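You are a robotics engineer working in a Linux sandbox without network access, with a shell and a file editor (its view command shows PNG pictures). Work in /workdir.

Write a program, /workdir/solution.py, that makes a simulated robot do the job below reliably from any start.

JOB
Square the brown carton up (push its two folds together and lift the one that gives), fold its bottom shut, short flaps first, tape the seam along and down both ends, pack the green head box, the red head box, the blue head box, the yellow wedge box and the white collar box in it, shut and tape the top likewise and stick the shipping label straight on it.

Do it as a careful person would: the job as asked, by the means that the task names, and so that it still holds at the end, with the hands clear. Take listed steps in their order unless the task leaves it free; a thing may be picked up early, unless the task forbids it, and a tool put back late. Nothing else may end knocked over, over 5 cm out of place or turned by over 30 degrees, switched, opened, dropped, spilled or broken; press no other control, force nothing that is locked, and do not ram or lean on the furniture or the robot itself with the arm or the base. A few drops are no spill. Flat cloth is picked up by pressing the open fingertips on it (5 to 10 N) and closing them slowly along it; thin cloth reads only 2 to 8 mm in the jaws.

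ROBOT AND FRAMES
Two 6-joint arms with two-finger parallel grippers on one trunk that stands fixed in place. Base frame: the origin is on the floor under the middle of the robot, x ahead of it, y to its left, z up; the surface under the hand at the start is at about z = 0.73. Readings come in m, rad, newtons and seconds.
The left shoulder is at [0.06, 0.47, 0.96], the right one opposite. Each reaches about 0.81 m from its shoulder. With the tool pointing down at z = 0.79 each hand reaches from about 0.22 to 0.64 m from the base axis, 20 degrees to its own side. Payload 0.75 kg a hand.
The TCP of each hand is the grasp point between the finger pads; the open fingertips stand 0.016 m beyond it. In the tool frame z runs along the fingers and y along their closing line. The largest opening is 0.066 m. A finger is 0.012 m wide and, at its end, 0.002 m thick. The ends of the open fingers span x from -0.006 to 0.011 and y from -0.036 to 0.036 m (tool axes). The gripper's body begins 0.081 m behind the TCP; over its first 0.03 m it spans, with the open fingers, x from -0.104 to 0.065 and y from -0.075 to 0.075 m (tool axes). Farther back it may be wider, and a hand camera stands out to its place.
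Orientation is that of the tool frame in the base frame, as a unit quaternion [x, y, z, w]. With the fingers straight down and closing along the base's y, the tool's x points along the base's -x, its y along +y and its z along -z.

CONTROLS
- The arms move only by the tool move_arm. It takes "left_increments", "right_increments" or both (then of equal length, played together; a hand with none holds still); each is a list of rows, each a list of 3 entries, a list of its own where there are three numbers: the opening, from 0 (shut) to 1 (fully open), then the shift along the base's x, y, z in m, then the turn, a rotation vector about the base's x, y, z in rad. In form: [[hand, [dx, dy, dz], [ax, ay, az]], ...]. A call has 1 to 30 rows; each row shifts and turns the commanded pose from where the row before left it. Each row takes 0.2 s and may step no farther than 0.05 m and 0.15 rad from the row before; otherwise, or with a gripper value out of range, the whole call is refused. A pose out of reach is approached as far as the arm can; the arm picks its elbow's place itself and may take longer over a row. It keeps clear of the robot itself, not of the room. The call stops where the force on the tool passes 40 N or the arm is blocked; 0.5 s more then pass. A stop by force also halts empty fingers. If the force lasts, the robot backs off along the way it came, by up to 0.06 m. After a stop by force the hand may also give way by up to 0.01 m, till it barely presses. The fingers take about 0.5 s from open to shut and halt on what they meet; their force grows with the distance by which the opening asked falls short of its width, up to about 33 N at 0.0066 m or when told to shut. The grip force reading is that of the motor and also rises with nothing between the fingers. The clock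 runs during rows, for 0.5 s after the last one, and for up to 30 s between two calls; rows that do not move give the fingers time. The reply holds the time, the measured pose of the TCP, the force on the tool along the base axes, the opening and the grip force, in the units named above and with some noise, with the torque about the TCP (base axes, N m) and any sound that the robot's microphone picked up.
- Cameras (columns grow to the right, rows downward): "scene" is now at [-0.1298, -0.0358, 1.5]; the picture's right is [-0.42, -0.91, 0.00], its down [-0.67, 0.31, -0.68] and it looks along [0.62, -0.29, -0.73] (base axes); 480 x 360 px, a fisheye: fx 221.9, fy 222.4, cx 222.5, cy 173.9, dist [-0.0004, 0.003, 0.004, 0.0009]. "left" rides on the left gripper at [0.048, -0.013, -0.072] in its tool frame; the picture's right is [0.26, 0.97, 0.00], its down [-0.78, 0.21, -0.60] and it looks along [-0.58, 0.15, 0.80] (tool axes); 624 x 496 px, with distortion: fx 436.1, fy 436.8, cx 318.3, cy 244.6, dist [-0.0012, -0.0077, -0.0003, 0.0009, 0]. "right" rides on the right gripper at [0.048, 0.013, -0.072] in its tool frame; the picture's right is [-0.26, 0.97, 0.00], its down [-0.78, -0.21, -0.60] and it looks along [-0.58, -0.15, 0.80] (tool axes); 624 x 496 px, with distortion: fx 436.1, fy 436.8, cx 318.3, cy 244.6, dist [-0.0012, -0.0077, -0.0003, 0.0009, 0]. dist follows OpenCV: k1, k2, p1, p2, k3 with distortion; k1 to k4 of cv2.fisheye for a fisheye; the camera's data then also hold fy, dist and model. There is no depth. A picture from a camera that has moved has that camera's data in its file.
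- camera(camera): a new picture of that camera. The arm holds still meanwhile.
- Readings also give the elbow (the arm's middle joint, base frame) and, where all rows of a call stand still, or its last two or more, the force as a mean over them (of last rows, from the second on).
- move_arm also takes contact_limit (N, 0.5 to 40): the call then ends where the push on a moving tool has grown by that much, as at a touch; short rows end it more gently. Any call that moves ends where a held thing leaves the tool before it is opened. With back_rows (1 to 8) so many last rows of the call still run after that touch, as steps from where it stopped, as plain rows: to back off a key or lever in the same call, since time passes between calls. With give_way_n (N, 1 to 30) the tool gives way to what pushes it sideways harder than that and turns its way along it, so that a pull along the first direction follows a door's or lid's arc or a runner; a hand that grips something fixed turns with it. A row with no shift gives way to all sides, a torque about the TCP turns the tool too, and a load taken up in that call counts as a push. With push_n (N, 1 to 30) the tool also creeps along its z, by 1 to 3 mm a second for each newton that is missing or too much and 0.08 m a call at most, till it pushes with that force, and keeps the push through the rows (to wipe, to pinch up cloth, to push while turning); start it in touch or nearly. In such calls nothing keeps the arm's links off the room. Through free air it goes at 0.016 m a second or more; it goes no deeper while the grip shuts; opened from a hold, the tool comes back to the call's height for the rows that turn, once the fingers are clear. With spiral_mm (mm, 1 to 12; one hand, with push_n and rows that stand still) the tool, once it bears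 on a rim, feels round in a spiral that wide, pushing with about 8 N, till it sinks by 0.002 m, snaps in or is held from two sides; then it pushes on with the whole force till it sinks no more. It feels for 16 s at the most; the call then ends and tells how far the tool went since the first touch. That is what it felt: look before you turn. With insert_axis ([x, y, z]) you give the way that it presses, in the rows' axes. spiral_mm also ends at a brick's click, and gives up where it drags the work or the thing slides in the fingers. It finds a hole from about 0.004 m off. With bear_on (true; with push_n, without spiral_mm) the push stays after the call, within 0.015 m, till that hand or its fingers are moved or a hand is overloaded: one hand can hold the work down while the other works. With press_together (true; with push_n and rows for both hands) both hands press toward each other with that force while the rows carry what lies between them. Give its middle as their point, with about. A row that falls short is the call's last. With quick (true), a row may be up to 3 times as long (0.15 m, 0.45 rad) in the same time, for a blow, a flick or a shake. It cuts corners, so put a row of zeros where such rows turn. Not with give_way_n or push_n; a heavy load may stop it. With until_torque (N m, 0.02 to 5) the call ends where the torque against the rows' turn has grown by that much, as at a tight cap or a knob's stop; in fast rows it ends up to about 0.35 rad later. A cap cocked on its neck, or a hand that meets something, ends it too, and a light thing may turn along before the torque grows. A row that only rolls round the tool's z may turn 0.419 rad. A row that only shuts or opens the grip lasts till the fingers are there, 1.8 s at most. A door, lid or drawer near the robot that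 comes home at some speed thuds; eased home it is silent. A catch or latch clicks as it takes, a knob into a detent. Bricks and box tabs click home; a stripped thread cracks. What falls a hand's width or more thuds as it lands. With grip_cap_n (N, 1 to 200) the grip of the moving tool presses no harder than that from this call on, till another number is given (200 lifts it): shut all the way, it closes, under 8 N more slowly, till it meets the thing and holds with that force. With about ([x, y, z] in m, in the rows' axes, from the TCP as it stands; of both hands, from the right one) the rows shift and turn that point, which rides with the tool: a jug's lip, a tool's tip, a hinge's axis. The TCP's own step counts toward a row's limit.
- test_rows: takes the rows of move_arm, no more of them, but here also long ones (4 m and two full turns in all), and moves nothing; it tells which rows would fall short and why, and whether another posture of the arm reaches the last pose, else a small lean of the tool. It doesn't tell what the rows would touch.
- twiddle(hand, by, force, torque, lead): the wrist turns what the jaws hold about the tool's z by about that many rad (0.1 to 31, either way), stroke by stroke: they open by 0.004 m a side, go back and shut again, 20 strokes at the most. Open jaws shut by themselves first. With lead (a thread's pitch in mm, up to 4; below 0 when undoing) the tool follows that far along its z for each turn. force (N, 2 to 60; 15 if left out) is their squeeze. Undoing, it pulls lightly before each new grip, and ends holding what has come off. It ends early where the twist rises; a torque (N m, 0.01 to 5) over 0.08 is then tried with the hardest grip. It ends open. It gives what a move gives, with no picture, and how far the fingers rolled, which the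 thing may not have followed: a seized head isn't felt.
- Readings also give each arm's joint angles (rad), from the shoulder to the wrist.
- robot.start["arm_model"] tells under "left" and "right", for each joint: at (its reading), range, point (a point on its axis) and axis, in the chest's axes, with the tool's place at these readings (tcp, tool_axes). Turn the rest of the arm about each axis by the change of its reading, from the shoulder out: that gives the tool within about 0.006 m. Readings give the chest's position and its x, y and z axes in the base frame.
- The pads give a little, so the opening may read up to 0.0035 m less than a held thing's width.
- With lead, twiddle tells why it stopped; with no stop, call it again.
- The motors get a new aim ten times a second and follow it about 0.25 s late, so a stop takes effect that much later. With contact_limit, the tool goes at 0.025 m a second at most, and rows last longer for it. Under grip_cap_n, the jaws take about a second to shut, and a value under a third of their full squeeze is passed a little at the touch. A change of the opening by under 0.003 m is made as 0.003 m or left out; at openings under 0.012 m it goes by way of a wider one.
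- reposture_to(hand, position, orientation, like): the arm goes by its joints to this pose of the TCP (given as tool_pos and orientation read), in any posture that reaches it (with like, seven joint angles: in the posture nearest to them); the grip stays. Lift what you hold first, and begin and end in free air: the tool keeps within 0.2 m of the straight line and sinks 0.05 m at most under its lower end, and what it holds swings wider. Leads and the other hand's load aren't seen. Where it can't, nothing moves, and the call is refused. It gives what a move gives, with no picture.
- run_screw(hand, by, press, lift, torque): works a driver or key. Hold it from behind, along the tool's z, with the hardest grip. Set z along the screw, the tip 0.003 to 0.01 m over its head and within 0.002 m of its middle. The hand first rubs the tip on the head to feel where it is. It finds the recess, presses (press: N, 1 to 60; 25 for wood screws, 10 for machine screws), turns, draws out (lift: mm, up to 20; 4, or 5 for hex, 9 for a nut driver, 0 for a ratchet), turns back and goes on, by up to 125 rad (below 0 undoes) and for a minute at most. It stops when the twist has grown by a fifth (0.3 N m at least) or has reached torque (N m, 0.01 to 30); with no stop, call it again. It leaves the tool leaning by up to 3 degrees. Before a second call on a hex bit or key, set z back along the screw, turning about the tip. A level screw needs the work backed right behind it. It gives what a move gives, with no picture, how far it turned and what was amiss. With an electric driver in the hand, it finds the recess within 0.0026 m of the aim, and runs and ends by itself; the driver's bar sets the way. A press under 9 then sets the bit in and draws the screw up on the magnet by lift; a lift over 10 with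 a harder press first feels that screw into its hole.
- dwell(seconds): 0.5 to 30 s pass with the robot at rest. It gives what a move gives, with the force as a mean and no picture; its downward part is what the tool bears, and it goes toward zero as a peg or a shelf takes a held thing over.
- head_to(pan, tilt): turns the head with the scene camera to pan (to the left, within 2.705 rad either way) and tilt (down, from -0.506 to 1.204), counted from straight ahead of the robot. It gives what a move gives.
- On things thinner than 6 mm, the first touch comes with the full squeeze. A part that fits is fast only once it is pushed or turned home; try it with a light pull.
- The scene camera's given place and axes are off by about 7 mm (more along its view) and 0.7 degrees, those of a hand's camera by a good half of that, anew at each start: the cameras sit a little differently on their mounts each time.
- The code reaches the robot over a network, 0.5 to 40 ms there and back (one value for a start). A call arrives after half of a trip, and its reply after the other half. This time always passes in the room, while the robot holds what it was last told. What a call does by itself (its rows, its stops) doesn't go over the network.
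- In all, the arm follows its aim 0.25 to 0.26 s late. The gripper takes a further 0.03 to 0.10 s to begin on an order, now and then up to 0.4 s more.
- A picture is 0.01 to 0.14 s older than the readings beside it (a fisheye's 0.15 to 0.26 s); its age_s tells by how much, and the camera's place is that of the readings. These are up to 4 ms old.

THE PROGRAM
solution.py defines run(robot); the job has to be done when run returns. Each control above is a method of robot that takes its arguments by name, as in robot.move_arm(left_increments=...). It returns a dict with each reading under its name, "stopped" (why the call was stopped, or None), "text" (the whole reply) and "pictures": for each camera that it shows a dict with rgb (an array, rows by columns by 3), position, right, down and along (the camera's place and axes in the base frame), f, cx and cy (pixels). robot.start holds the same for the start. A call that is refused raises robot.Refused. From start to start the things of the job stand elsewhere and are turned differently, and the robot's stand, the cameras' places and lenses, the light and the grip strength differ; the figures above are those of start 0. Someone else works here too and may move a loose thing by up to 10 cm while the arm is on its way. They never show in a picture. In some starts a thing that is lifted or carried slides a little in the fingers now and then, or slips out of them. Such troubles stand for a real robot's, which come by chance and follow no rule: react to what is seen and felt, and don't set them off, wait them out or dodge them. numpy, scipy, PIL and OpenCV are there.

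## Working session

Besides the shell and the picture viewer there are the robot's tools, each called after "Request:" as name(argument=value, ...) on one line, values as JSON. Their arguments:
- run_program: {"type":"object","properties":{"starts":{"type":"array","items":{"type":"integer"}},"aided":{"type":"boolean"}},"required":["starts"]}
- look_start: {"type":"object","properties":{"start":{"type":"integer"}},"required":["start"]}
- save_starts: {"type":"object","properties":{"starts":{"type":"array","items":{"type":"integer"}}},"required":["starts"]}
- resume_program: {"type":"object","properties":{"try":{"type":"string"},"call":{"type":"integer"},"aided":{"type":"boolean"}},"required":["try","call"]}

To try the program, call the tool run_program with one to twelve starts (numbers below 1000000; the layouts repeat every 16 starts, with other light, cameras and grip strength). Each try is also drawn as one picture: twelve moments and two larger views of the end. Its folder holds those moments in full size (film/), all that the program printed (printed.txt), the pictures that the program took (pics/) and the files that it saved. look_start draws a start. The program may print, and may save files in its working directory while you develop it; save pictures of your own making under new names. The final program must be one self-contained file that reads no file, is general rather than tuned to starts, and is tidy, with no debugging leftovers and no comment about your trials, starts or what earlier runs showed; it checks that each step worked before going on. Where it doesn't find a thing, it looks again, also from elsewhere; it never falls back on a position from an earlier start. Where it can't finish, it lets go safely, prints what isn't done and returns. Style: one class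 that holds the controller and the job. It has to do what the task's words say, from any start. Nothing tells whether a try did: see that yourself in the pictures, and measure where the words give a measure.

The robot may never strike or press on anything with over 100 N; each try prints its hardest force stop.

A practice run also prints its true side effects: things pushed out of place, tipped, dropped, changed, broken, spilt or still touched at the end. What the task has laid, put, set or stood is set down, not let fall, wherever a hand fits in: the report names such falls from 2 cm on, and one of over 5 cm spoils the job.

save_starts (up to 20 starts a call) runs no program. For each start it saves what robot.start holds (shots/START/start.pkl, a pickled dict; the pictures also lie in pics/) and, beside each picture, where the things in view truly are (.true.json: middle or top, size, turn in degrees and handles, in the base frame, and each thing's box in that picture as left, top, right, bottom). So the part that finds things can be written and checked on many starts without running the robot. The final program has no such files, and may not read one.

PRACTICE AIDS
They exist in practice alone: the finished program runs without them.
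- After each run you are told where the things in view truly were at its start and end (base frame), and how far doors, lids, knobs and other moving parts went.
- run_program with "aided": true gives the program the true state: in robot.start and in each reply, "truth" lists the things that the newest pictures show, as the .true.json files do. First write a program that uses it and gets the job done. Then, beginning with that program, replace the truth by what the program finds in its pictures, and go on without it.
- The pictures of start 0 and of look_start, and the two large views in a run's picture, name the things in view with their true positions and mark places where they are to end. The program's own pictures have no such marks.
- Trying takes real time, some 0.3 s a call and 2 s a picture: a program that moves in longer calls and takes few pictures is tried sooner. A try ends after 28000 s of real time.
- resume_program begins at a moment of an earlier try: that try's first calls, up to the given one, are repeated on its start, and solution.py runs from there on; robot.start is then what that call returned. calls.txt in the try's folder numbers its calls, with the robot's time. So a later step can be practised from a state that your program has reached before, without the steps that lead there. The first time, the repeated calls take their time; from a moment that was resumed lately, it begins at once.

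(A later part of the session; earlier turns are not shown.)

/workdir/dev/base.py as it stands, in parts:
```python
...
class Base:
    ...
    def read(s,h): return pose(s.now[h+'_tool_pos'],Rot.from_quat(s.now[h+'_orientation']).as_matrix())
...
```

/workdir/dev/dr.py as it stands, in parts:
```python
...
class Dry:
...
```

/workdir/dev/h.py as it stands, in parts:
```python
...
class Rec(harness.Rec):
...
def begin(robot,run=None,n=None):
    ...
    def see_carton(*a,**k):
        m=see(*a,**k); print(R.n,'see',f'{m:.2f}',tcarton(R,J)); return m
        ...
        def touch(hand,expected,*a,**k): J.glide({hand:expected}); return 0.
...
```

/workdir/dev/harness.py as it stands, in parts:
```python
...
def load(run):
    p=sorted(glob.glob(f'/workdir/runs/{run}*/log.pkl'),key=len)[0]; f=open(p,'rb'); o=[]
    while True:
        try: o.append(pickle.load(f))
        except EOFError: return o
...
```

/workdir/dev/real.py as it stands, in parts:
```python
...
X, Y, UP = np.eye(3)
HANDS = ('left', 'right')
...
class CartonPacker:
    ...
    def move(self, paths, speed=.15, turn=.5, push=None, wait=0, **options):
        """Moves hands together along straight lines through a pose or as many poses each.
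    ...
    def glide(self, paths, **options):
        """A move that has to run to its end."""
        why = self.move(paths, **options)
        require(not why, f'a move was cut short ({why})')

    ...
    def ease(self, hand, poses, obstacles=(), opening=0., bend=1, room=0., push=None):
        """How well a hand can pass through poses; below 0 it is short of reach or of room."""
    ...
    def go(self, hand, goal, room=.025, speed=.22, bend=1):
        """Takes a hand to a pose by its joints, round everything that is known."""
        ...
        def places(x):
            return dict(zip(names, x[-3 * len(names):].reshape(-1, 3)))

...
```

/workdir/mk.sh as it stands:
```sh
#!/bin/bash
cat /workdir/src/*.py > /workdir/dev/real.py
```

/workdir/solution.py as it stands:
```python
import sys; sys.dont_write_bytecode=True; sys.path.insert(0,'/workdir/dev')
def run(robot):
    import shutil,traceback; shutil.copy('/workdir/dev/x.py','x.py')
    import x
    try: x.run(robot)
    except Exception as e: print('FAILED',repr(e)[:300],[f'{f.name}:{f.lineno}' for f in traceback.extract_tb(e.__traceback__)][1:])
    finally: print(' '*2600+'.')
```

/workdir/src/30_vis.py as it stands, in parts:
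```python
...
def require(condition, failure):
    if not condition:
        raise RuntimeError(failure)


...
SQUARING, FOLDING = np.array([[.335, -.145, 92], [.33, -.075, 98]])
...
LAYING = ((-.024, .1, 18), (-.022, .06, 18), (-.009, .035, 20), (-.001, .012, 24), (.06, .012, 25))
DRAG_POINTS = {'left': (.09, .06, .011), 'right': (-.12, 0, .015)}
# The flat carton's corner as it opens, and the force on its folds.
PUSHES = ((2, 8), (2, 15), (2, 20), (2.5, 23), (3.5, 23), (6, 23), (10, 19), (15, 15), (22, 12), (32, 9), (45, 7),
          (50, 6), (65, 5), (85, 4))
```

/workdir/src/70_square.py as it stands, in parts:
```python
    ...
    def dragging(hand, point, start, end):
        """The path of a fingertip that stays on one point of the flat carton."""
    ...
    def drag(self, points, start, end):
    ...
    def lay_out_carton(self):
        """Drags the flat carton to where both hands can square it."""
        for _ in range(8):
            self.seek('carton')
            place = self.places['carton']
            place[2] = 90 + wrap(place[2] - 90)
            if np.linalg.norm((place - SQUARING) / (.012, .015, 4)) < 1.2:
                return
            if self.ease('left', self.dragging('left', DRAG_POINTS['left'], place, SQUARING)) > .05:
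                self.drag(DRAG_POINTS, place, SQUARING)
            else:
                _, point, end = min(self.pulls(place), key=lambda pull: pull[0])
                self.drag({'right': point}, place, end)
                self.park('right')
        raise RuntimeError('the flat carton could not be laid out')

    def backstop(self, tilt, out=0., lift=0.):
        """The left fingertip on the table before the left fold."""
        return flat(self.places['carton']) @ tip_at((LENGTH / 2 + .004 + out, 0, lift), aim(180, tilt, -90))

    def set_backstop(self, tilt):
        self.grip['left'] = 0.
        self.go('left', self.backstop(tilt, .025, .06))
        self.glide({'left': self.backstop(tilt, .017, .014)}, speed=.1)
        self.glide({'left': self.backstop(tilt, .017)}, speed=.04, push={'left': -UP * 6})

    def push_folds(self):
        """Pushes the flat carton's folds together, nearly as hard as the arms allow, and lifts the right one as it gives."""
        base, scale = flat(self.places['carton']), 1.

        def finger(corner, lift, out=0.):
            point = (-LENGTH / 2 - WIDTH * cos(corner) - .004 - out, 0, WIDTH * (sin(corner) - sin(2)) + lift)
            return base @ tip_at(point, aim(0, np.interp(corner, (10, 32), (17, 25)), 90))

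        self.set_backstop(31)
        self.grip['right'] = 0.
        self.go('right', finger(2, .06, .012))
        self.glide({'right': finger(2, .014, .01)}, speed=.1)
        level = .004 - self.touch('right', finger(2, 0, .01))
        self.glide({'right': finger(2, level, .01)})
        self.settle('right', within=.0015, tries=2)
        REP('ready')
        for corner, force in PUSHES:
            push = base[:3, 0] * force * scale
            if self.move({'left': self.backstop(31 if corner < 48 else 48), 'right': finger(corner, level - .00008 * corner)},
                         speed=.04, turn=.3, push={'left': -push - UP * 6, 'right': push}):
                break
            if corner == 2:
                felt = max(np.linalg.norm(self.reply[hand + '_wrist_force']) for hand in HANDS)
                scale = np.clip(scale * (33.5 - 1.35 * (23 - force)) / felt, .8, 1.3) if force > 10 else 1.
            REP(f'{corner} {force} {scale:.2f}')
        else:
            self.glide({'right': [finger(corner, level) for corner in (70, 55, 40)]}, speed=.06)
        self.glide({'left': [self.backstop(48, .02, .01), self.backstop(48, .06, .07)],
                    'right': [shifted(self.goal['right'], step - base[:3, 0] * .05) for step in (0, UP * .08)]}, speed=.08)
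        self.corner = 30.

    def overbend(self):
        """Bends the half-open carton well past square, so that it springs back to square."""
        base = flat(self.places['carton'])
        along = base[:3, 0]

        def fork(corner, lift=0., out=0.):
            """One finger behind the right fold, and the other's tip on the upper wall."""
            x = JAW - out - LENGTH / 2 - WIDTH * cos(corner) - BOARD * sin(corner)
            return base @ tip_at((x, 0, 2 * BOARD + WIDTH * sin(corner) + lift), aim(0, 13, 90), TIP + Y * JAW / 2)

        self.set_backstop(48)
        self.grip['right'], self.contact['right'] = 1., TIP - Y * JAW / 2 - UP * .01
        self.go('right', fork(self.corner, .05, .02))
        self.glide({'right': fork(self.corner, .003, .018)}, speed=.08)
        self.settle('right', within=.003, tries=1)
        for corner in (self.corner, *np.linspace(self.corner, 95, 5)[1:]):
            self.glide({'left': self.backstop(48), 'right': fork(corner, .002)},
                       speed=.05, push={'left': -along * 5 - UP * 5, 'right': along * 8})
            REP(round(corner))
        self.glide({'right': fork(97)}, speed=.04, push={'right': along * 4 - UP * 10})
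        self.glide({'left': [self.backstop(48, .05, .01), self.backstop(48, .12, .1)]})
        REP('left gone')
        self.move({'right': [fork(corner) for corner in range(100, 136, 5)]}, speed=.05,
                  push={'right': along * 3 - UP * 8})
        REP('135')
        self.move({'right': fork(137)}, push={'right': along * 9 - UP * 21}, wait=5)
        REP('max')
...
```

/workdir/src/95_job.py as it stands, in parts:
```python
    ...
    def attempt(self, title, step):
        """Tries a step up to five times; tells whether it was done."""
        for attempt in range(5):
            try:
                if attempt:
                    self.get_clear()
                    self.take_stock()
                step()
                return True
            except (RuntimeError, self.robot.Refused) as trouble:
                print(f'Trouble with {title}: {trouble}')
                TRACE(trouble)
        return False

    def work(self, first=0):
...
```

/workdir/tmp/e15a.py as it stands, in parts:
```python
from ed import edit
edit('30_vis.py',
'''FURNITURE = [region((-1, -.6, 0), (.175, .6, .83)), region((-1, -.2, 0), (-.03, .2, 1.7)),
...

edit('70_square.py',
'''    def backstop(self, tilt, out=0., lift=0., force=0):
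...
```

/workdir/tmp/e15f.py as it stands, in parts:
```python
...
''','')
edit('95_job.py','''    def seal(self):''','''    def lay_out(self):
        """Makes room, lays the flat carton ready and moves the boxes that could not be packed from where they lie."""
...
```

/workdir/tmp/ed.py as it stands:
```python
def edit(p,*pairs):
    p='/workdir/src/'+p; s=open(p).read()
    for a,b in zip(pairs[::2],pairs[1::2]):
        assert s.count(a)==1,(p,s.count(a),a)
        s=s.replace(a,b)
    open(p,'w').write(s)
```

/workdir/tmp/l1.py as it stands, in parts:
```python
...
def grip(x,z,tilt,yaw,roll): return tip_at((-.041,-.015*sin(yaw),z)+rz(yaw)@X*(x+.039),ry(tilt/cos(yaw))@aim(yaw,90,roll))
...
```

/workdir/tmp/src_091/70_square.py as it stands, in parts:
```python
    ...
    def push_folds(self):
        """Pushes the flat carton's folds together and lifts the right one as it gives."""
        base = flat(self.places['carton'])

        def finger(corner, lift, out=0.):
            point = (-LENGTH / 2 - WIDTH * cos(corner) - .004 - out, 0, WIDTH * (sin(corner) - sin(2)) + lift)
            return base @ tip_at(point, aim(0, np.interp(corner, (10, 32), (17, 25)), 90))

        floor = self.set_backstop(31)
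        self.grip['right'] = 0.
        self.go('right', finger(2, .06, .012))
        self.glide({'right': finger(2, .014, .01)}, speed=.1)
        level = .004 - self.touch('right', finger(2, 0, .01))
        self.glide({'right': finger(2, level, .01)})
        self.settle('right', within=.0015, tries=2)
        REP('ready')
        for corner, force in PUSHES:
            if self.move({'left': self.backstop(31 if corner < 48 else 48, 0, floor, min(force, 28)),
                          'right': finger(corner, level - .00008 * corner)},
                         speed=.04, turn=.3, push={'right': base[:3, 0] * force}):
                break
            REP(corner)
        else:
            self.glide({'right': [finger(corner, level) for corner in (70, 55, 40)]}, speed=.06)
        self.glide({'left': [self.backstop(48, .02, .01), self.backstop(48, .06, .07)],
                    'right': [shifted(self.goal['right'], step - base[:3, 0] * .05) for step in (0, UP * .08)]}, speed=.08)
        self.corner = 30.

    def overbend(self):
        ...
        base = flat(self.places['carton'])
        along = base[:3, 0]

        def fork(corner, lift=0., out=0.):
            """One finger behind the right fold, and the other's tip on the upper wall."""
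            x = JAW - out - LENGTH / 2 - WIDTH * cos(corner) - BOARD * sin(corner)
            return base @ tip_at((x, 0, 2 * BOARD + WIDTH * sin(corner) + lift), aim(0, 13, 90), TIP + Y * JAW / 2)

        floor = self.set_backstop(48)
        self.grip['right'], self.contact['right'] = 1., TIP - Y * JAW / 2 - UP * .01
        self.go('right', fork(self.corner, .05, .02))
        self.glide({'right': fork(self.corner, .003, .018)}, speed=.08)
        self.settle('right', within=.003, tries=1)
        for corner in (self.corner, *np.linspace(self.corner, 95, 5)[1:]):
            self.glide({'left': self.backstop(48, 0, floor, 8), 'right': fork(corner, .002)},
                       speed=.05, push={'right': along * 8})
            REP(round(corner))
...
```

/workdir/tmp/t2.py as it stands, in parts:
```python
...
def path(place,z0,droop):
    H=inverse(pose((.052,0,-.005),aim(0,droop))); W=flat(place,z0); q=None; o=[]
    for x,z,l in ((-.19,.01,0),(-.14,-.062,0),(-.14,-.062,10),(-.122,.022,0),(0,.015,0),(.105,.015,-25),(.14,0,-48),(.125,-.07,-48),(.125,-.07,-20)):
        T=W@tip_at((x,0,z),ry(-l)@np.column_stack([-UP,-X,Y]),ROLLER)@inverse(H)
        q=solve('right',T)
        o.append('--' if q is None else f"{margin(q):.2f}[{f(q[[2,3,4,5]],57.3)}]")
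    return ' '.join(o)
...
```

```bash
cd /workdir; grep -A22 -m1 '== laid' runs/093_start16/printed.txt | cut -c1-175; grep -A9 -m1 '== laid' runs/093_start20/printed.txt | cut -c1-175; echo; grep -A19 -m1 '== laid' runs/091_start19/printed.txt | cut -c1-175; grep -v '^    ' runs/093_start24/printed.txt | tail -32 | cut -c1-175
```

```text
== laid @79 t=152.7 real=261
88 ready L(347 -12 730) e(-0 1 1) F(-1 1 0) w0 R(343 -416 735) e(-1 2 1) F(-0 -0 1) w0 | true(346 -219 736 h89 c2 t0) b[0 ? ? 0] err(-0 -0 -0 h0) est c2 [0 0 0 0]
89 2 8 1.00 L(337 -42 741) e(-10 -12 11) F(-3 4 2) w0 R(339 -400 734) e(-4 8 0) F(-1 -1 1) w0 | true(345 -213 736 h89 c2 t0) b[0 ? 0 0] err(0 -6 -0 h1) est c2 [0 0 0 0]
90 2 15 1.30 L(326 -57 747) e(-21 -26 17) F(-0 1 0) w0 R(337 -390 735) e(-6 18 1) F(-1 0 1) w0 | true(345 -202 736 h88 c2 t0) b[0 ? 0 0] err(1 -17 -0 h1) est c2 [0 0 0 0]
91 2 20 1.30 L(308 -77 756) e(-39 -46 25) F(-1 1 -1) w0 R(332 -374 736) e(-10 33 2) F(2 -0 2) w0 | true(345 -186 736 h87 c2 t0) b[0 ? 0 0] err(0 -33 -0 h2) est c2 [0 0 0 0]
92 2.5 23 1.30 L(301 -84 759) e(-46 -53 28) F(0 1 -0) w0 R(329 -370 737) e(-13 38 1) F(1 -1 -1) w0 | true(345 -181 736 h87 c2 t0) b[0 ? 0 0] err(0 -38 -0 h2) est c2 [0 0 0 0]
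93 3.5 23 1.30 L(301 -84 759) e(-46 -53 29) F(-0 -0 -1) w0 R(327 -368 740) e(-15 39 1) F(0 -0 -2) w0 | true(345 -179 736 h87 c2 t0) b[0 ? 0 0] err(0 -40 -0 h3) est c2 [0 0 0 0
94 6 23 1.30 L(301 -84 760) e(-45 -53 29) F(-1 -0 -1) w0 R(328 -367 746) e(-14 40 2) F(1 -0 -4) w0 | true(345 -179 736 h87 c2 t0) b[0 ? 0 0] err(0 -40 -0 h3) est c2 [0 0 0 0]
95 10 19 1.30 L(307 -81 758) e(-40 -49 28) F(1 -3 -1) w0 R(331 -369 756) e(-12 37 2) F(1 -0 -2) w0 | true(345 -179 736 h87 c2 t0) b[0 ? 0 0] err(0 -40 -0 h3) est c2 [0 0 0 0]
96 15 15 1.30 L(316 -73 757) e(-31 -42 26) F(1 -1 0) w0 R(335 -375 768) e(-8 28 1) F(2 0 -2) w0 | true(345 -179 736 h87 c2 t0) b[0 ? 0 0] err(0 -40 -0 h3) est c2 [0 0 0 0]
97 22 12 1.30 L(323 -67 754) e(-24 -37 24) F(0 -0 1) w0 R(335 -374 785) e(-8 23 2) F(1 1 -2) w0 | true(345 -179 736 h87 c2 t0) b[0 ? 0 0] err(0 -40 -0 h3) est c2 [0 0 0 0]
98 32 9 1.30 L(329 -58 750) e(-18 -27 19) F(1 -1 0) w0 R(337 -368 807) e(-7 17 1) F(-1 0 -2) w0 | true(345 -179 736 h87 c2 t0) b[0 ? 0 0] err(0 -40 -0 h3) est c2 [0 0 0 0]
99 45 7 1.30 L(334 -52 747) e(-13 -22 17) F(0 -1 1) w0 R(338 -352 832) e(-6 12 1) F(-1 -1 -2) w0 | true(345 -179 736 h87 c2 t0) b[0 ? 0 0] err(0 -40 -0 h3) est c2 [0 0 0 0]
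100 50 6 1.30 L(335 -42 741) e(-12 -12 11) F(0 -1 1) w0 R(339 -344 840) e(-5 10 -0) F(-0 -0 -3) w0 | true(345 -179 736 h87 c2 t0) b[0 ? 0 0] err(0 -41 -0 h3) est c2 [0 0 0 0]
101 65 5 1.30 L(337 -41 740) e(-10 -10 10) F(1 -2 1) w0 R(339 -311 860) e(-5 10 1) F(0 -0 -1) w0 | true(345 -179 736 h87 c2 t0) b[0 ? 0 0] err(0 -41 -0 h3) est c2 [0 0 0 0]
102 85 4 1.30 L(337 -39 739) e(-10 -9 9) F(0 -0 4) w0 R(341 -262 872) e(-4 9 1) F(-3 -2 -1) w0 | true(345 -179 736 h87 c2 t0) b[0 ? 0 0] err(0 -41 -0 h3) est c2 [0 0 0 0]
105 see 0.97 true(345 -178 736 h87 c2 t0) b[? ? 0 0] err(0 0 -0 h-0) est c2 [0 0 0 -0]
== opened @105 t=188.6 real=311
106 refind carton scene True 349 -103 87 err ?
112 dragged L(293 -61 737) e(21 -4 -4) F(-2 11 11) w0 R(349 -255 742) e(9 9 -2) F(5 4 12) w0 | true(347 -212 736 h91 c2 t0) b[0 ? 0 0] err(-2 35 -0 h-4) est c2 [0 0 0 -0]
114 refind carton scene True 340 -140 91 err ?
== laid @114 t=202.6 real=332
125 ready L(336 -6 731) e(-1 3 1) F(-0 2 1) w0 R(347 -413 733) e(0 1 -1) F(-2 -0 2) w0 | true(342 -215 736 h91 c2 t0) b[0 ? ? 0] err(0 0 -0 h0) est c2 [0 0 0 -0]
== laid @102 t=192.4 real=327
113 ready L(338 -19 730) e(0 1 0) F(-1 1 1) w0 R(339 -425 737) e(1 -0 1) F(-2 -1 1) w0 | true(344 -227 736 h91 c2 t0) t[? ? 0 0] err(-6 2 -0 h-1) est c2 [0 0 0 0]
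114 2 8 1.00 L(328 -49 742) e(-11 -12 12) F(-3 4 2) w0 R(337 -404 737) e(-1 10 1) F(-0 0 2) w0 | true(344 -217 736 h90 c2 t0) t[? ? 0 0] err(-6 -9 -0 h-0) est c2 [0 0 0 0]
115 2 15 1.30 L(319 -62 747) e(-19 -24 17) F(-2 3 1) w0 R(335 -395 738) e(-2 20 2) F(0 -2 1) w0 | true(343 -207 736 h90 c2 t0) t[? ? 0 0] err(-6 -18 -0 h-0) est c2 [0 0 0 0]
116 2 20 1.30 L(300 -81 755) e(-38 -44 25) F(-1 2 -1) w0 R(330 -380 739) e(-7 34 2) F(0 0 0) w0 | true(344 -191 736 h90 c2 t0) t[? ? 0 0] err(-6 -34 -0 h0) est c2 [0 0 0 0]
117 2.5 23 1.30 L(296 -90 761) e(-42 -52 30) F(1 -0 -1) w0 R(325 -374 740) e(-12 40 2) F(3 0 -4) w0 | true(343 -185 736 h89 c2 t0) t[? ? 0 0] err(-5 -40 -0 h1) est c2 [0 0 0 0
118 3.5 23 1.30 L(296 -90 761) e(-42 -52 31) F(0 1 -1) w0 R(326 -373 743) e(-11 40 3) F(3 1 -2) w0 | true(343 -184 736 h89 c2 t0) t[? ? 0 0] err(-5 -41 -0 h1) est c2 [0 0 0 0]
119 6 23 1.30 L(296 -90 761) e(-42 -52 31) F(1 -0 -1) w0 R(326 -373 750) e(-11 41 3) F(2 0 -3) w0 | true(343 -184 736 h89 c2 t0) t[? ? 0 0] err(-5 -41 -0 h1) est c2 [0 0 0 0]
120 10 19 1.30 L(303 -85 761) e(-35 -48 30) F(1 -2 -1) w0 R(326 -375 758) e(-11 37 1) F(2 1 -3) w0 | true(343 -184 736 h89 c2 t0) t[? ? 0 0] err(-5 -41 -0 h1) est c2 [0 0 0 0]
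121 15 15 1.30 L(312 -77 757) e(-26 -40 27) F(1 -1 1) w0 R(329 -380 772) e(-8 29 3) F(1 1 -2) w0 | true(343 -184 736 h89 c2 t0) t[? ? 0 0] err(-5 -41 -0 h1) est c2 [0 0 0 0]

== laid @80 t=154.3 real=274
92 ready L(335 -28 731) e(1 -1 3) F(-1 0 1) w0 R(340 -427 735) e(0 -0 1) F(-2 -0 1) w0 | true(340 -225 737 h92 c2 t0) b[0 ? 0 0] err(-3 -3 -0 h-1) est c2 [0 0 0 0]
93 2 L(334 -40 734) e(5 7 5) F(-6 14 7) w0 R(340 -411 735) e(0 6 0) F(0 -9 0) w0 | true(339 -220 737 h91 c2 t0) b[0 ? 0 0] err(-3 -8 -0 h-1) est c2 [0 0 0 0]
94 2 L(335 -39 734) e(13 16 3) F(-8 26 14) w0 R(341 -411 734) e(2 6 0) F(3 -23 2) w0 | true(341 -220 736 h91 c2 t0) b[0 ? 0 0] err(-4 -8 -0 h-0) est c2 [0 0 0 0]
95 2.5 L(338 -37 734) e(19 23 3) F(-10 33 18) w0 R(339 -410 735) e(-1 6 -1) F(2 -32 -2) w0 | true(340 -218 737 h91 c2 t0) b[0 ? 0 0] err(-4 -10 -1 h0) est c2 [0 0 0 0]
96 3.5 L(339 -37 734) e(20 23 3) F(-9 33 17) w0 R(340 -410 739) e(0 7 1) F(2 -33 -1) w0 | true(341 -217 739 h90 c4 t0) b[0 ? 0 0] err(-4 -11 -3 h0) est c2 [0 0 0 0]
97 6 L(339 -36 734) e(20 23 3) F(-9 34 18) w0 R(340 -409 745) e(1 7 1) F(1 -33 -1) w0 | true(342 -217 743 h90 c6 t0) b[0 ? 0 0] err(-5 -11 -6 h0) est c2 [0 0 0 0]
98 10 L(340 -36 734) e(20 23 3) F(-7 29 15) w0 R(340 -407 756) e(0 7 2) F(2 -24 0) w0 | true(342 -216 748 h91 c11 t0) t[0 ? 0 0] err(-5 -12 -12 h0) est c2 [0 0 0 0]
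99 15 L(340 -36 734) e(18 19 3) F(-3 19 14) w0 R(339 -404 769) e(-0 8 2) F(2 -21 1) w0 | true(342 -215 755 h90 c16 t0) b[0 ? 0 0] err(-5 -13 -18 h1) est c2 [0 0 0 0]
100 22 L(341 -36 734) e(17 17 3) F(-2 16 6) w0 R(339 -398 786) e(-0 8 3) F(0 -17 4) w0 | true(342 -211 764 h90 c23 t0) b[0 ? 0 0] err(-6 -16 -27 h0) est c2 [0 0 0 0]
101 32 L(342 -35 732) e(16 15 2) F(3 7 -1) w0 R(340 -384 810) e(0 10 4) F(-0 -12 4) w0 | true(343 -204 776 h90 c34 t0) b[0 ? 0 0] err(-6 -24 -39 h0) est c2 [0 0 0 0]
102 45 L(342 -35 732) e(14 13 2) F(3 5 -1) w0 R(339 -363 837) e(0 9 5) F(-0 -8 2) w0 | true(343 -194 789 h91 c47 t0) b[0 ? 0 0] err(-6 -34 -52 h0) est c2 [0 0 0 0]
103 50 L(340 -39 732) e(11 8 3) F(-0 5 2) w0 R(340 -355 845) e(1 8 5) F(0 -6 2) w0 | true(342 -191 793 h91 c52 t0) t[0 ? 0 0] err(-5 -37 -56 h-0) est c2 [0 0 0 0]
104 65 L(339 -38 732) e(9 7 3) F(2 2 1) w0 R(338 -321 865) e(0 9 4) F(2 -4 1) w0 | true(342 -174 803 h91 c67 t0) b[0 ? 0 0] err(-5 -54 -67 h0) est c2 [0 0 0 0]
105 85 L(339 -38 732) e(9 6 3) F(1 2 1) w0 R(337 -270 877) e(-0 10 5) F(-2 -3 1) w0 | true(342 -148 817 h91 c84 t3) t[0 ? 0 0] err(-5 -80 -81 h-0) est c2 [0 0 0 0]
108 see 0.97 true(343 -212 768 h91 c27 t0) t[0 ? 0 0] err(-2 -2 -1 h-0) est c27 [0 0 0 -0]
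== opened @108 t=190.0 real=344
117 27 L(337 -35 734) e(3 4 4) F(-6 11 7) w0 R(345 -353 802) e(2 5 2) F(-2 -7 3) w66 | true(345 -206 770 h91 c29 t0) t[0 ? 0 0] err(-4 -8 -3 h-1) est c27 [0 0 0 -0]
118 44 L(338 -36 733) e(4 4 3) F(-3 5 2) w0 R(345 -325 840) e(2 8 4) F(1 -3 -0) w66 | true(345 -192 789 h92 c48 t0) t[0 ? 0 0] err(-4 -22 -21 h-1) est c27 [0 0 0 -0]
119 61 L(338 -36 732) e(4 4 3) F(-1 6 1) w0 R(341 -287 866) e(-1 12 3) F(1 -2 -2) w66 | true(343 -173 802 h91 c66 t0) t[0 ? 0 0] err(-2 -41 -34 h-0) est c27 [0 0 0 -0]
29 refind carton scene True 407 -185 91 err 5,3,-0
== step 0 finding the things @29 t=66.0 real=138
32 refind red left True 386 85 122 err -0,3,0
38 refind white scene False 528 175 2 err 3,6,1
46 refind blue left True 440 -10 11 err 1,3,-0
54 refind red scene False 455 285 120 err -2,4,0
54 refind white scene False 528 175 2 err 3,6,1
62 refind green left True 259 -33 20 err -0,3,1
68 refind blue scene False 530 60 -60 err -3,5,0
68 refind white scene False 528 175 2 err ?
76 refind carton scene True 407 -185 91 err 5,3,-0
80 dragged L(297 553 1037) e(1 3 4) F(-0 1 -1) w54 R(316 -54 739) e(26 9 -2) F(8 0 13) w0 | true(339 -220 736 h100 c2 t0) b[0 ? 0 0] err(69 -40 -0 h-9) est c2 [0 0 0 0]
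84 refind carton scene True 319 -146 103 err 3,2,0
88 dragged L(298 553 1038) e(1 3 5) F(1 -0 0) w54 R(306 -17 739) e(8 1 -2) F(-3 -7 10) w0 | true(337 -186 736 h100 c2 t0) t[0 ? 0 0] err(-1 -34 -0 h3) est c2 [0 0 0 0]
92 refind carton scene True 325 -110 101 err 2,2,0
96 dragged L(298 553 1038) e(1 3 5) F(1 0 -0) w54 R(383 26 739) e(11 8 -2) F(2 -1 6) w0 | true(332 -163 736 h106 c2 t0) t[-0 ? 0 0] err(8 -20 -0 h-5) est c2 [0 0 0 0]
100 refind carton scene True 312 -93 108 err 3,2,0
104 dragged L(298 553 1038) e(1 3 5) F(1 0 1) w54 R(284 34 739) e(10 2 -2) F(-2 -8 9) w0 | true(332 -127 736 h107 c2 t0) t[0 ? 0 0] err(3 -37 -0 h1) est c2 [0 0 0 0]
108 refind carton scene True 312 -53 108 err 2,2,1
112 dragged L(298 553 1038) e(1 3 6) F(0 -0 0) w54 R(278 71 739) e(13 3 -2) F(-0 -9 11) w0 | true(329 -89 736 h107 c2 t0) t[0 ? 0 0] err(5 -35 -0 h1) est c2 [0 0 0 0]
117 refind carton scene True 307 -15 108 err 2,2,0
122 dragged L(297 553 1039) e(1 3 6) F(-0 -0 -1) w54 R(273 110 740) e(14 4 -2) F(-2 -9 9) w0 | true(323 -50 736 h108 c2 t0) t[0 ? 0 0] err(7 -36 -0 h1) est c2 [0 0 0 0]
127 refind carton scene True 300 23 109 err 1,3,0
FAILED ValueError('min() iterable argument is empty') ['run:6', 'work:1987', 'attempt:1971', 'lay_out:1882', 'lay_out_carton:1266']
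```

```bash
cd /workdir; cat > tmp/e15g.py <<'EOF'
from ed import edit
edit('70_square.py',
'''    def set_backstop(self, tilt):
        self.grip['left'] = 0.
        self.go('left', self.backstop(tilt, .025, .06))
        self.glide({'left': self.backstop(tilt, .017, .014)}, speed=.1)
        self.glide({'left': self.backstop(tilt, .017)}, speed=.04, push={'left': -UP * 6})
''','''    def set_backstop(self, tilt):
        """Presses the left fingertip on the table and slides it up to the fold; returns the table's height as felt."""
        self.grip['left'] = 0.
        self.go('left', self.backstop(tilt, .025, .06))
        self.glide({'left': self.backstop(tilt, .017, .014)}, speed=.1)
        floor = -self.touch('left', self.backstop(tilt, .017)) - .003
        self.glide({'left': [self.backstop(tilt, out, floor) for out in (.017, .003)]}, speed=.04, push={'left': -UP * 5})
        return floor
''',
'''        self.set_backstop(31)''','''        floor = self.set_backstop(31)''',
'''            push = base[:3, 0] * force * scale
            if self.move({'left': self.backstop(31 if corner < 48 else 48), 'right': finger(corner, level - .00008 * corner)},
                         speed=.04, turn=.3, push={'left': -push - UP * 6, 'right': push}):
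                break
''','''            # The left tip yields a little, or it would ride up over the fold.
            pushes = {'left': -base[:3, 0] * max(force * scale - 8, 0) - UP * 4, 'right': base[:3, 0] * force * scale}
            if self.move({'left': self.backstop(31 if corner < 48 else 48, 0, floor),
                          'right': finger(corner, level - .00008 * corner)}, speed=.04, turn=.3, push=pushes):
                break
''',
'''        self.set_backstop(48)''','''        floor = self.set_backstop(48)''',
'''            self.glide({'left': self.backstop(48), 'right': fork(corner, .002)},
                       speed=.05, push={'left': -along * 5 - UP * 5, 'right': along * 8})
''','''            self.glide({'left': self.backstop(48, -.006, floor), 'right': fork(corner, .002)},
                       speed=.05, push={'left': -UP * 5, 'right': along * 8})
''',
'''            if self.ease('left', self.dragging('left', DRAG_POINTS['left'], place, SQUARING)) > .05:
                self.drag(DRAG_POINTS, place, SQUARING)
            else:
                _, point, end = min(self.pulls(place), key=lambda pull: pull[0])
''','''            points = [point for point in ((.09, side, .011) for side in (.06, .03, 0, -.03))
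                      if self.ease('left', self.dragging('left', point, place, SQUARING)) > .05]
            if points:
                self.drag({'left': points[0], 'right': (-.12, 0, .015)}, place, SQUARING)
            else:
                pulls = sorted(self.pulls(place), key=lambda pull: pull[0])
                require(pulls, 'the flat carton cannot be reached')
                _, point, end = pulls[0]
''')
edit('30_vis.py',"DRAG_POINTS = {'left': (.09, .06, .011), 'right': (-.12, 0, .015)}\n","",
'''PUSHES = ((2, 8), (2, 15), (2, 20), (2.5, 23), (3.5, 23), (6, 23), (10, 19), (15, 15), (22, 12), (32, 9), (45, 7),
          (50, 6), (65, 5), (85, 4))''','''PUSHES = ((2, 8), (2, 16), (2, 22), (2.5, 26), (3.5, 26), (6, 26), (10, 22), (15, 18), (22, 15), (32, 12), (45, 10),
          (50, 9), (65, 8), (85, 7))''')
edit('70_square.py','(33.5 - 1.35 * (23 - force))','(34 - 1.3 * (26 - force))')
edit('95_job.py','except (RuntimeError, self.robot.Refused) as trouble','except Exception as trouble')
EOF
cd tmp; python3 e15g.py; cd ..; ./mk.sh; cat >> dev/h.py <<'EOF'
def auto(robot):
    """begin from whichever saved state has this time and these joints"""
    import re
    t=robot.start['time_s']
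    if not t: return begin(robot)
    for p in sorted(glob.glob('/workdir/runs/*/printed.txt'))[::-1]:
        for n,tt in re.findall(r'^==.*@(\d+) t=([\d.]+)',open(p).read(),re.M):
            if abs(float(tt)-t)<3:
                s=pickle.load(open(os.path.dirname(p)+f'/state_{n}.pkl','rb'))
                if all(np.abs(np.array(s['reply'][h+'_joint angles'])-robot.start[h+'_joint angles']).max()<.004 for h in HANDS):
                    print('from',p,n); return begin(robot,os.path.basename(os.path.dirname(p)),int(n))
EOF
cat > dev/x.py <<'EOF'
from h import *
def run(robot):
    if 'Dry' in str(robot):
        R,J,mark,rep=begin(robot,'090_start0',53); J.see_packed=lambda *a:True; J.see_label=lambda s:(1,np.zeros(3)); real.match=lambda *a:0
        J.places['carton']=SQUARING.copy(); J.push_folds(); J.overbend(); J.corner=90; J.work(3); return
    R,J,mark,rep=auto(robot)
    J.push_folds(); J.see_carton(doubt=.008,corner=30); mark('opened')
    if J.corner>12: J.overbend(); J.see_carton(doubt=.008,corner=30); mark('opened')
EOF
python3 dev/dr.py | tail -2; cat > tmp/dp.py <<'EOF'
import sys; sys.dont_write_bytecode=True; sys.path.insert(0,'/workdir/dev')
from h import *
import dr,h
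os.chdir('/tmp/dry'); h.DRY=True
D=dr.Dry(); R,J,mark,rep=begin(D,'093_start24',29)
for pl in ((.407,-.185,91),(.319,-.146,103),(.325,-.11,101),(.3,-.14,90),(.3,-.178,83),(.32,-.2,114),(.4,-.11,99),(.36,-.2,74),(.35,-.18,90)):
    print(pl,[round(J.ease('left',J.dragging('left',(.09,s,.011),np.array(pl),SQUARING)),2) for s in (.06,.03,0,-.03)],round(J.ease('right',J.dragging('right',(-.12,0,.015),np.array(pl),SQUARING)),2))
EOF
python3 tmp/dp.py; grep -h -m1 '== laid' runs/093_start{16,20,41}/printed.txt; grep -h -m1 '== laid' runs/091_start{2,25}/printed.txt; head -3 runs/093_start16/calls.txt; grep -n -E "^ *(78|79|80)\b" runs/093_start16/calls.txt
```

```text
#gap 77 -14 ['lay_label:1840', 'take_label:1822']
tight work:1994/attempt:1978/tape_top:1933/seal:1900/tape:1693 left 0.08 [ 52.  65.  48.  62.  59. -96.]
(0.407, -0.185, 91) [np.float64(-0.03), -1.0, -1.0, -1.0] 0.53
(0.319, -0.146, 103) [np.float64(-0.48), np.float64(0.24), np.float64(0.19), np.float64(0.14)] 0.53
(0.325, -0.11, 101) [np.float64(-0.22), np.float64(0.24), np.float64(0.19), np.float64(0.14)] 0.53
(0.3, -0.14, 90) [np.float64(-0.49), np.float64(0.24), np.float64(0.19), np.float64(0.14)] 0.52
(0.3, -0.178, 83) [np.float64(-0.16), np.float64(0.17), np.float64(0.1), np.float64(0.01)] 0.49
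(0.32, -0.2, 114) [np.float64(-0.81), np.float64(-0.01), np.float64(0.01), np.float64(0.01)] 0.53
(0.4, -0.11, 99) [np.float64(0.28), np.float64(0.24), np.float64(0.19), np.float64(0.14)] 0.53
(0.36, -0.2, 74) [np.float64(0.02), -1.0, -1.0, -1.0] 0.52
(0.35, -0.18, 90) [np.float64(0.13), np.float64(0.07), np.float64(-0.01), np.float64(-0.33)] 0.52
== laid @79 t=152.7 real=261
== laid @102 t=192.4 real=327
== laid @108 t=204.7 real=350
== laid @125 t=209.7 real=377
== laid @94 t=167.8 real=287
1 1.2 s reposture_to
2 4.5 s move_arm
3 5.2 s reposture_to
78:78 152.7 s move_arm
79:79 152.7 s camera
80:80 156.2 s move_arm
```

```bash
cd /workdir; sed -i "s/point, place, SQUARING)) > .05\]/point, place, SQUARING)) > 0]/" src/70_square.py; ./mk.sh; sed -i "s/' '\*2600+/' '*10+/" solution.py
```

```text
(no output)
```

Request:
resume_program(try="093_start16", call=79, aided=true)

```text
start 16: the program ran to its end; ended at 221 s after 45 calls; force stops 0; side effects: none; picture: runs/094_start16/film.png
truly, at the start (base frame, m): brown carton middle [0.355, -0.14, 0.732], turned -90.0 degrees; green head box middle [0.464, 0.138, 0.745], turned -101.0 degrees; brown carton inside top [0.313, -0.14, 0.808], turned -90.0 degrees; red head box middle [0.269, 0.167, 0.746], turned -108.0 degrees; blue head box middle [0.437, 0.229, 0.747], turned -171.0 degrees; yellow wedge box middle [0.625, 0.069, 0.745], turned 177.0 degrees; white collar box middle [0.55, 0.196, 0.744], turned 11.0 degrees; shipping label middle [0.585, -0.045, 0.805], turned -90.0 degrees; brown carton left wall middle [0.355, -0.105, 0.738], turned to 2.0 degrees (shut 90.0, open 0.0); brown carton left bottom flap middle [0.273, -0.105, 0.738], turned to 0.0 degrees (shut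 90.0, open 0.0); brown carton front bottom flap middle [0.269, -0.14, 0.732], turned to 0.0 degrees (shut 90.0, open 0.0); brown carton left top flap middle [0.437, -0.105, 0.738], turned to 0.0 degrees (shut 90.0, open 0.0); brown carton back wall middle [0.355, -0.29, 0.741], turned to 178.0 degrees (shut 90.0, open 0.0); brown carton front top flap middle [0.441, -0.14, 0.732], turned to 0.0 degrees (shut 90.0, open 0.0); brown carton back bottom flap middle [0.269, -0.29, 0.741], turned to 0.0 degrees (shut 90.0, open 0.0); brown carton back top flap middle [0.441, -0.29, 0.741], turned to 0.0 degrees (shut 90.0, open 0.0)
truly, at the end (base frame, m): brown carton middle [0.352, -0.114, 0.732], turned -91.0 degrees; green head box middle [0.464, 0.138, 0.745], turned -101.0 degrees; red head box middle [0.279, 0.235, 0.746], turned -180.0 degrees; blue head box middle [0.437, 0.229, 0.747], turned -171.0 degrees; yellow wedge box middle [0.559, 0.286, 0.745], turned -149.0 degrees; white collar box middle [0.55, 0.196, 0.744], turned 11.0 degrees; shipping label middle [0.585, -0.045, 0.805], turned -90.0 degrees; brown carton left wall middle [0.353, -0.005, 0.809], turned to 87.8 degrees (shut 90.0, open 0.0); brown carton left top flap middle [0.436, -0.006, 0.809], turned to 0.0 degrees (shut 90.0, open 0.0); brown carton right wall middle [0.35, -0.228, 0.809], turned to 87.8 degrees (shut 90.0, open 0.0); brown carton right top flap middle [0.432, -0.23, 0.808], turned to -0.0 degrees (shut 90.0, open 0.0); brown carton right bottom flap middle [0.267, -0.227, 0.808], turned to -0.0 degrees (shut 90.0, open 0.0); brown carton back wall middle [0.352, -0.119, 0.885], turned to 92.2 degrees (shut 90.0, open 0.0); brown carton back top flap middle [0.438, -0.121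, 0.885], turned to 0.0 degrees (shut 90.0, open 0.0); brown carton back bottom flap middle [0.265, -0.118, 0.885], turned to 0.0 degrees (shut 90.0, open 0.0); brown carton front top flap middle [0.438, -0.115, 0.732], turned to 0.1 degrees (shut 90.0, open 0.0)
truly, parts that move: brown carton left wall turns from 90 (shut) to 0 (open) degrees: 2 at the start, 2 to 135.1 on the way, 87.8 at the end; brown carton left bottom flap turns from 90 (shut) to 0 (open) degrees: 0 at the start, 0 to 0.4 on the way, 0.4 at the end; brown carton front bottom flap turns from 90 (shut) to 0 (open) degrees: 0 at the start, 0 to 0.7 on the way, 0.7 at the end; brown carton left top flap turns from 90 (shut) to 0 (open) degrees: 0 at the start, 0 to 0 on the way, 0 at the end; brown carton back wall turns from 90 (shut) to 0 (open) degrees: 178 at the start, 45 to 178 on the way, 92.2 at the end; brown carton front top flap turns from 90 (shut) to 0 (open) degrees: 0 at the start, 0 to 0.1 on the way, 0.1 at the end; brown carton back bottom flap turns from 90 (shut) to 0 (open) degrees: 0 at the start, 0 to 0 on the way, 0 at the end; brown carton back top flap turns from 90 (shut) to 0 (open) degrees: 0 at the start, 0 to 0 on the way, 0 at the end
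r(-5 -14 -28 h2) est c2 [0 0 0 0]
96 32 12 1.30 L(360 -24 735) e(12 7 9) F(1 10 -2) w0 R(343 -376 809) e(-0 9 3) F(-1 -9 1) w0 | true(350 -199 775 h88 c33 t1) t[0 ? 0 0] err(-5 -21 -39 h2) est c2 [0 0 0 0]
97 45 10 1.30 L(359 -23 735) e(11 7 8) F(1 8 -0) w0 R(345 -356 835) e(2 8 4) F(-2 -8 2) w0 | true(351 -188 788 h88 c46 t1) b[0 ? ? 0] err(-6 -31 -52 h1) est c2 [0 0 0 0]
98 50 9 1.30 L(354 -23 734) e(7 7 7) F(0 4 0) w0 R(345 -345 844) e(1 10 4) F(-0 -6 2) w0 | true(348 -182 791 h89 c50 t0) t[0 ? 0 0] err(-3 -37 -55 h0) est c2 [0 0 0 0]
99 65 8 1.30 L(354 -21 732) e(6 9 6) F(-1 4 -0) w0 R(346 -311 866) e(2 10 6) F(-1 -5 2) w0 | true(349 -164 802 h90 c65 t0) t[0 ? 0 0] err(-3 -55 -65 h-0) est c2 [0 0 0 0]
100 85 7 1.30 L(354 -21 732) e(7 9 5) F(-1 2 0) w0 R(346 -256 882) e(1 15 10) F(-3 -3 10) w0 | true(349 -137 809 h90 c87 t0) b[0 ? ? 0] err(-4 -82 -73 h-0) est c2 [0 0 0 0]
103 see 0.95 true(348 -198 769 h89 c28 t0) b[? -0 ? 0] err(1 -0 -1 h0) est c27 [0 -0 0 -0]
== opened @103 t=189.6 real=60
112 27 L(361 -14 731) e(10 9 4) F(-1 6 9) w0 R(348 -333 802) e(-0 10 2) F(-3 -6 2) w66 | true(348 -189 771 h89 c29 t0) b[0 -0 ? 0] err(1 -9 -3 h0) est c27 [0 -0 0 -0]
113 44 L(355 -19 731) e(4 4 4) F(-2 5 8) w0 R(346 -309 840) e(-2 9 4) F(-0 -1 -2) w66 | true(348 -179 790 h89 c48 t0) t[0 ? 0 0] err(2 -19 -22 h0) est c27 [0 -0 0 -0]
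114 61 L(355 -20 731) e(4 4 4) F(-2 7 9) w0 R(345 -270 867) e(-4 13 4) F(0 -2 -3) w66 | true(347 -160 803 h89 c66 t0) t[0 ? 0 0] err(2 -38 -35 h1) est c27 [0 -0 0 -0]
115 78 L(355 -20 731) e(4 4 4) F(-3 7 10) w0 R(346 -230 883) e(-4 12 5) F(-3 -3 0) w66 | true(348 -139 811 h89 c82 t1) t[0 ? 0 0] err(2 -59 -44 h0) est c27 [0 -0 0 -0]
116 95 L(355 -20 731) e(4 4 4) F(-3 8 8) w0 R(347 -196 883) e(-2 2 2) F(-4 -11 -0) w66 | true(348 -120 811 h89 c97 t1) t[0 ? 0 0] err(1 -78 -44 h0) est c27 [0 -0 0 -0]
118 left gone L(351 100 834) e(-0 -2 4) F(3 -2 -3) w0 R(349 -188 877) e(-1 4 -2) F(0 -3 5) w66 | true(348 -117 807 h90 c100 t0) t[0 ? 0 0] err(1 -81 -40 h0) est c27 [0 -0 0 -0]
119 135 L(351 101 834) e(-1 -1 4) F(1 -1 -2) w0 R(349 -104 838) e(-1 -0 2) F(-5 -7 13) w66 | true(351 -65 786 h89 c135 t0) t[0 ? 0 0] err(-2 -133 -19 h1) est c27 [0 -0 0 -0]
120 max L(352 103 833) e(0 0 3) F(2 0 -3) w0 R(350 -100 838) e(0 -0 6) F(-4 -13 26) w66 | true(352 -61 786 h89 c135 t0) t[0 ? 0 0] err(-3 -137 -19 h1) est c27 [0 -0 0 -0]
123 see 0.95 true(352 -117 808 h89 c88 t0) t[0 ? 0 0] err(1 -2 0 h0) est c89 [0 0 0 0]
== opened @123 t=221.3 real=110
          .
```

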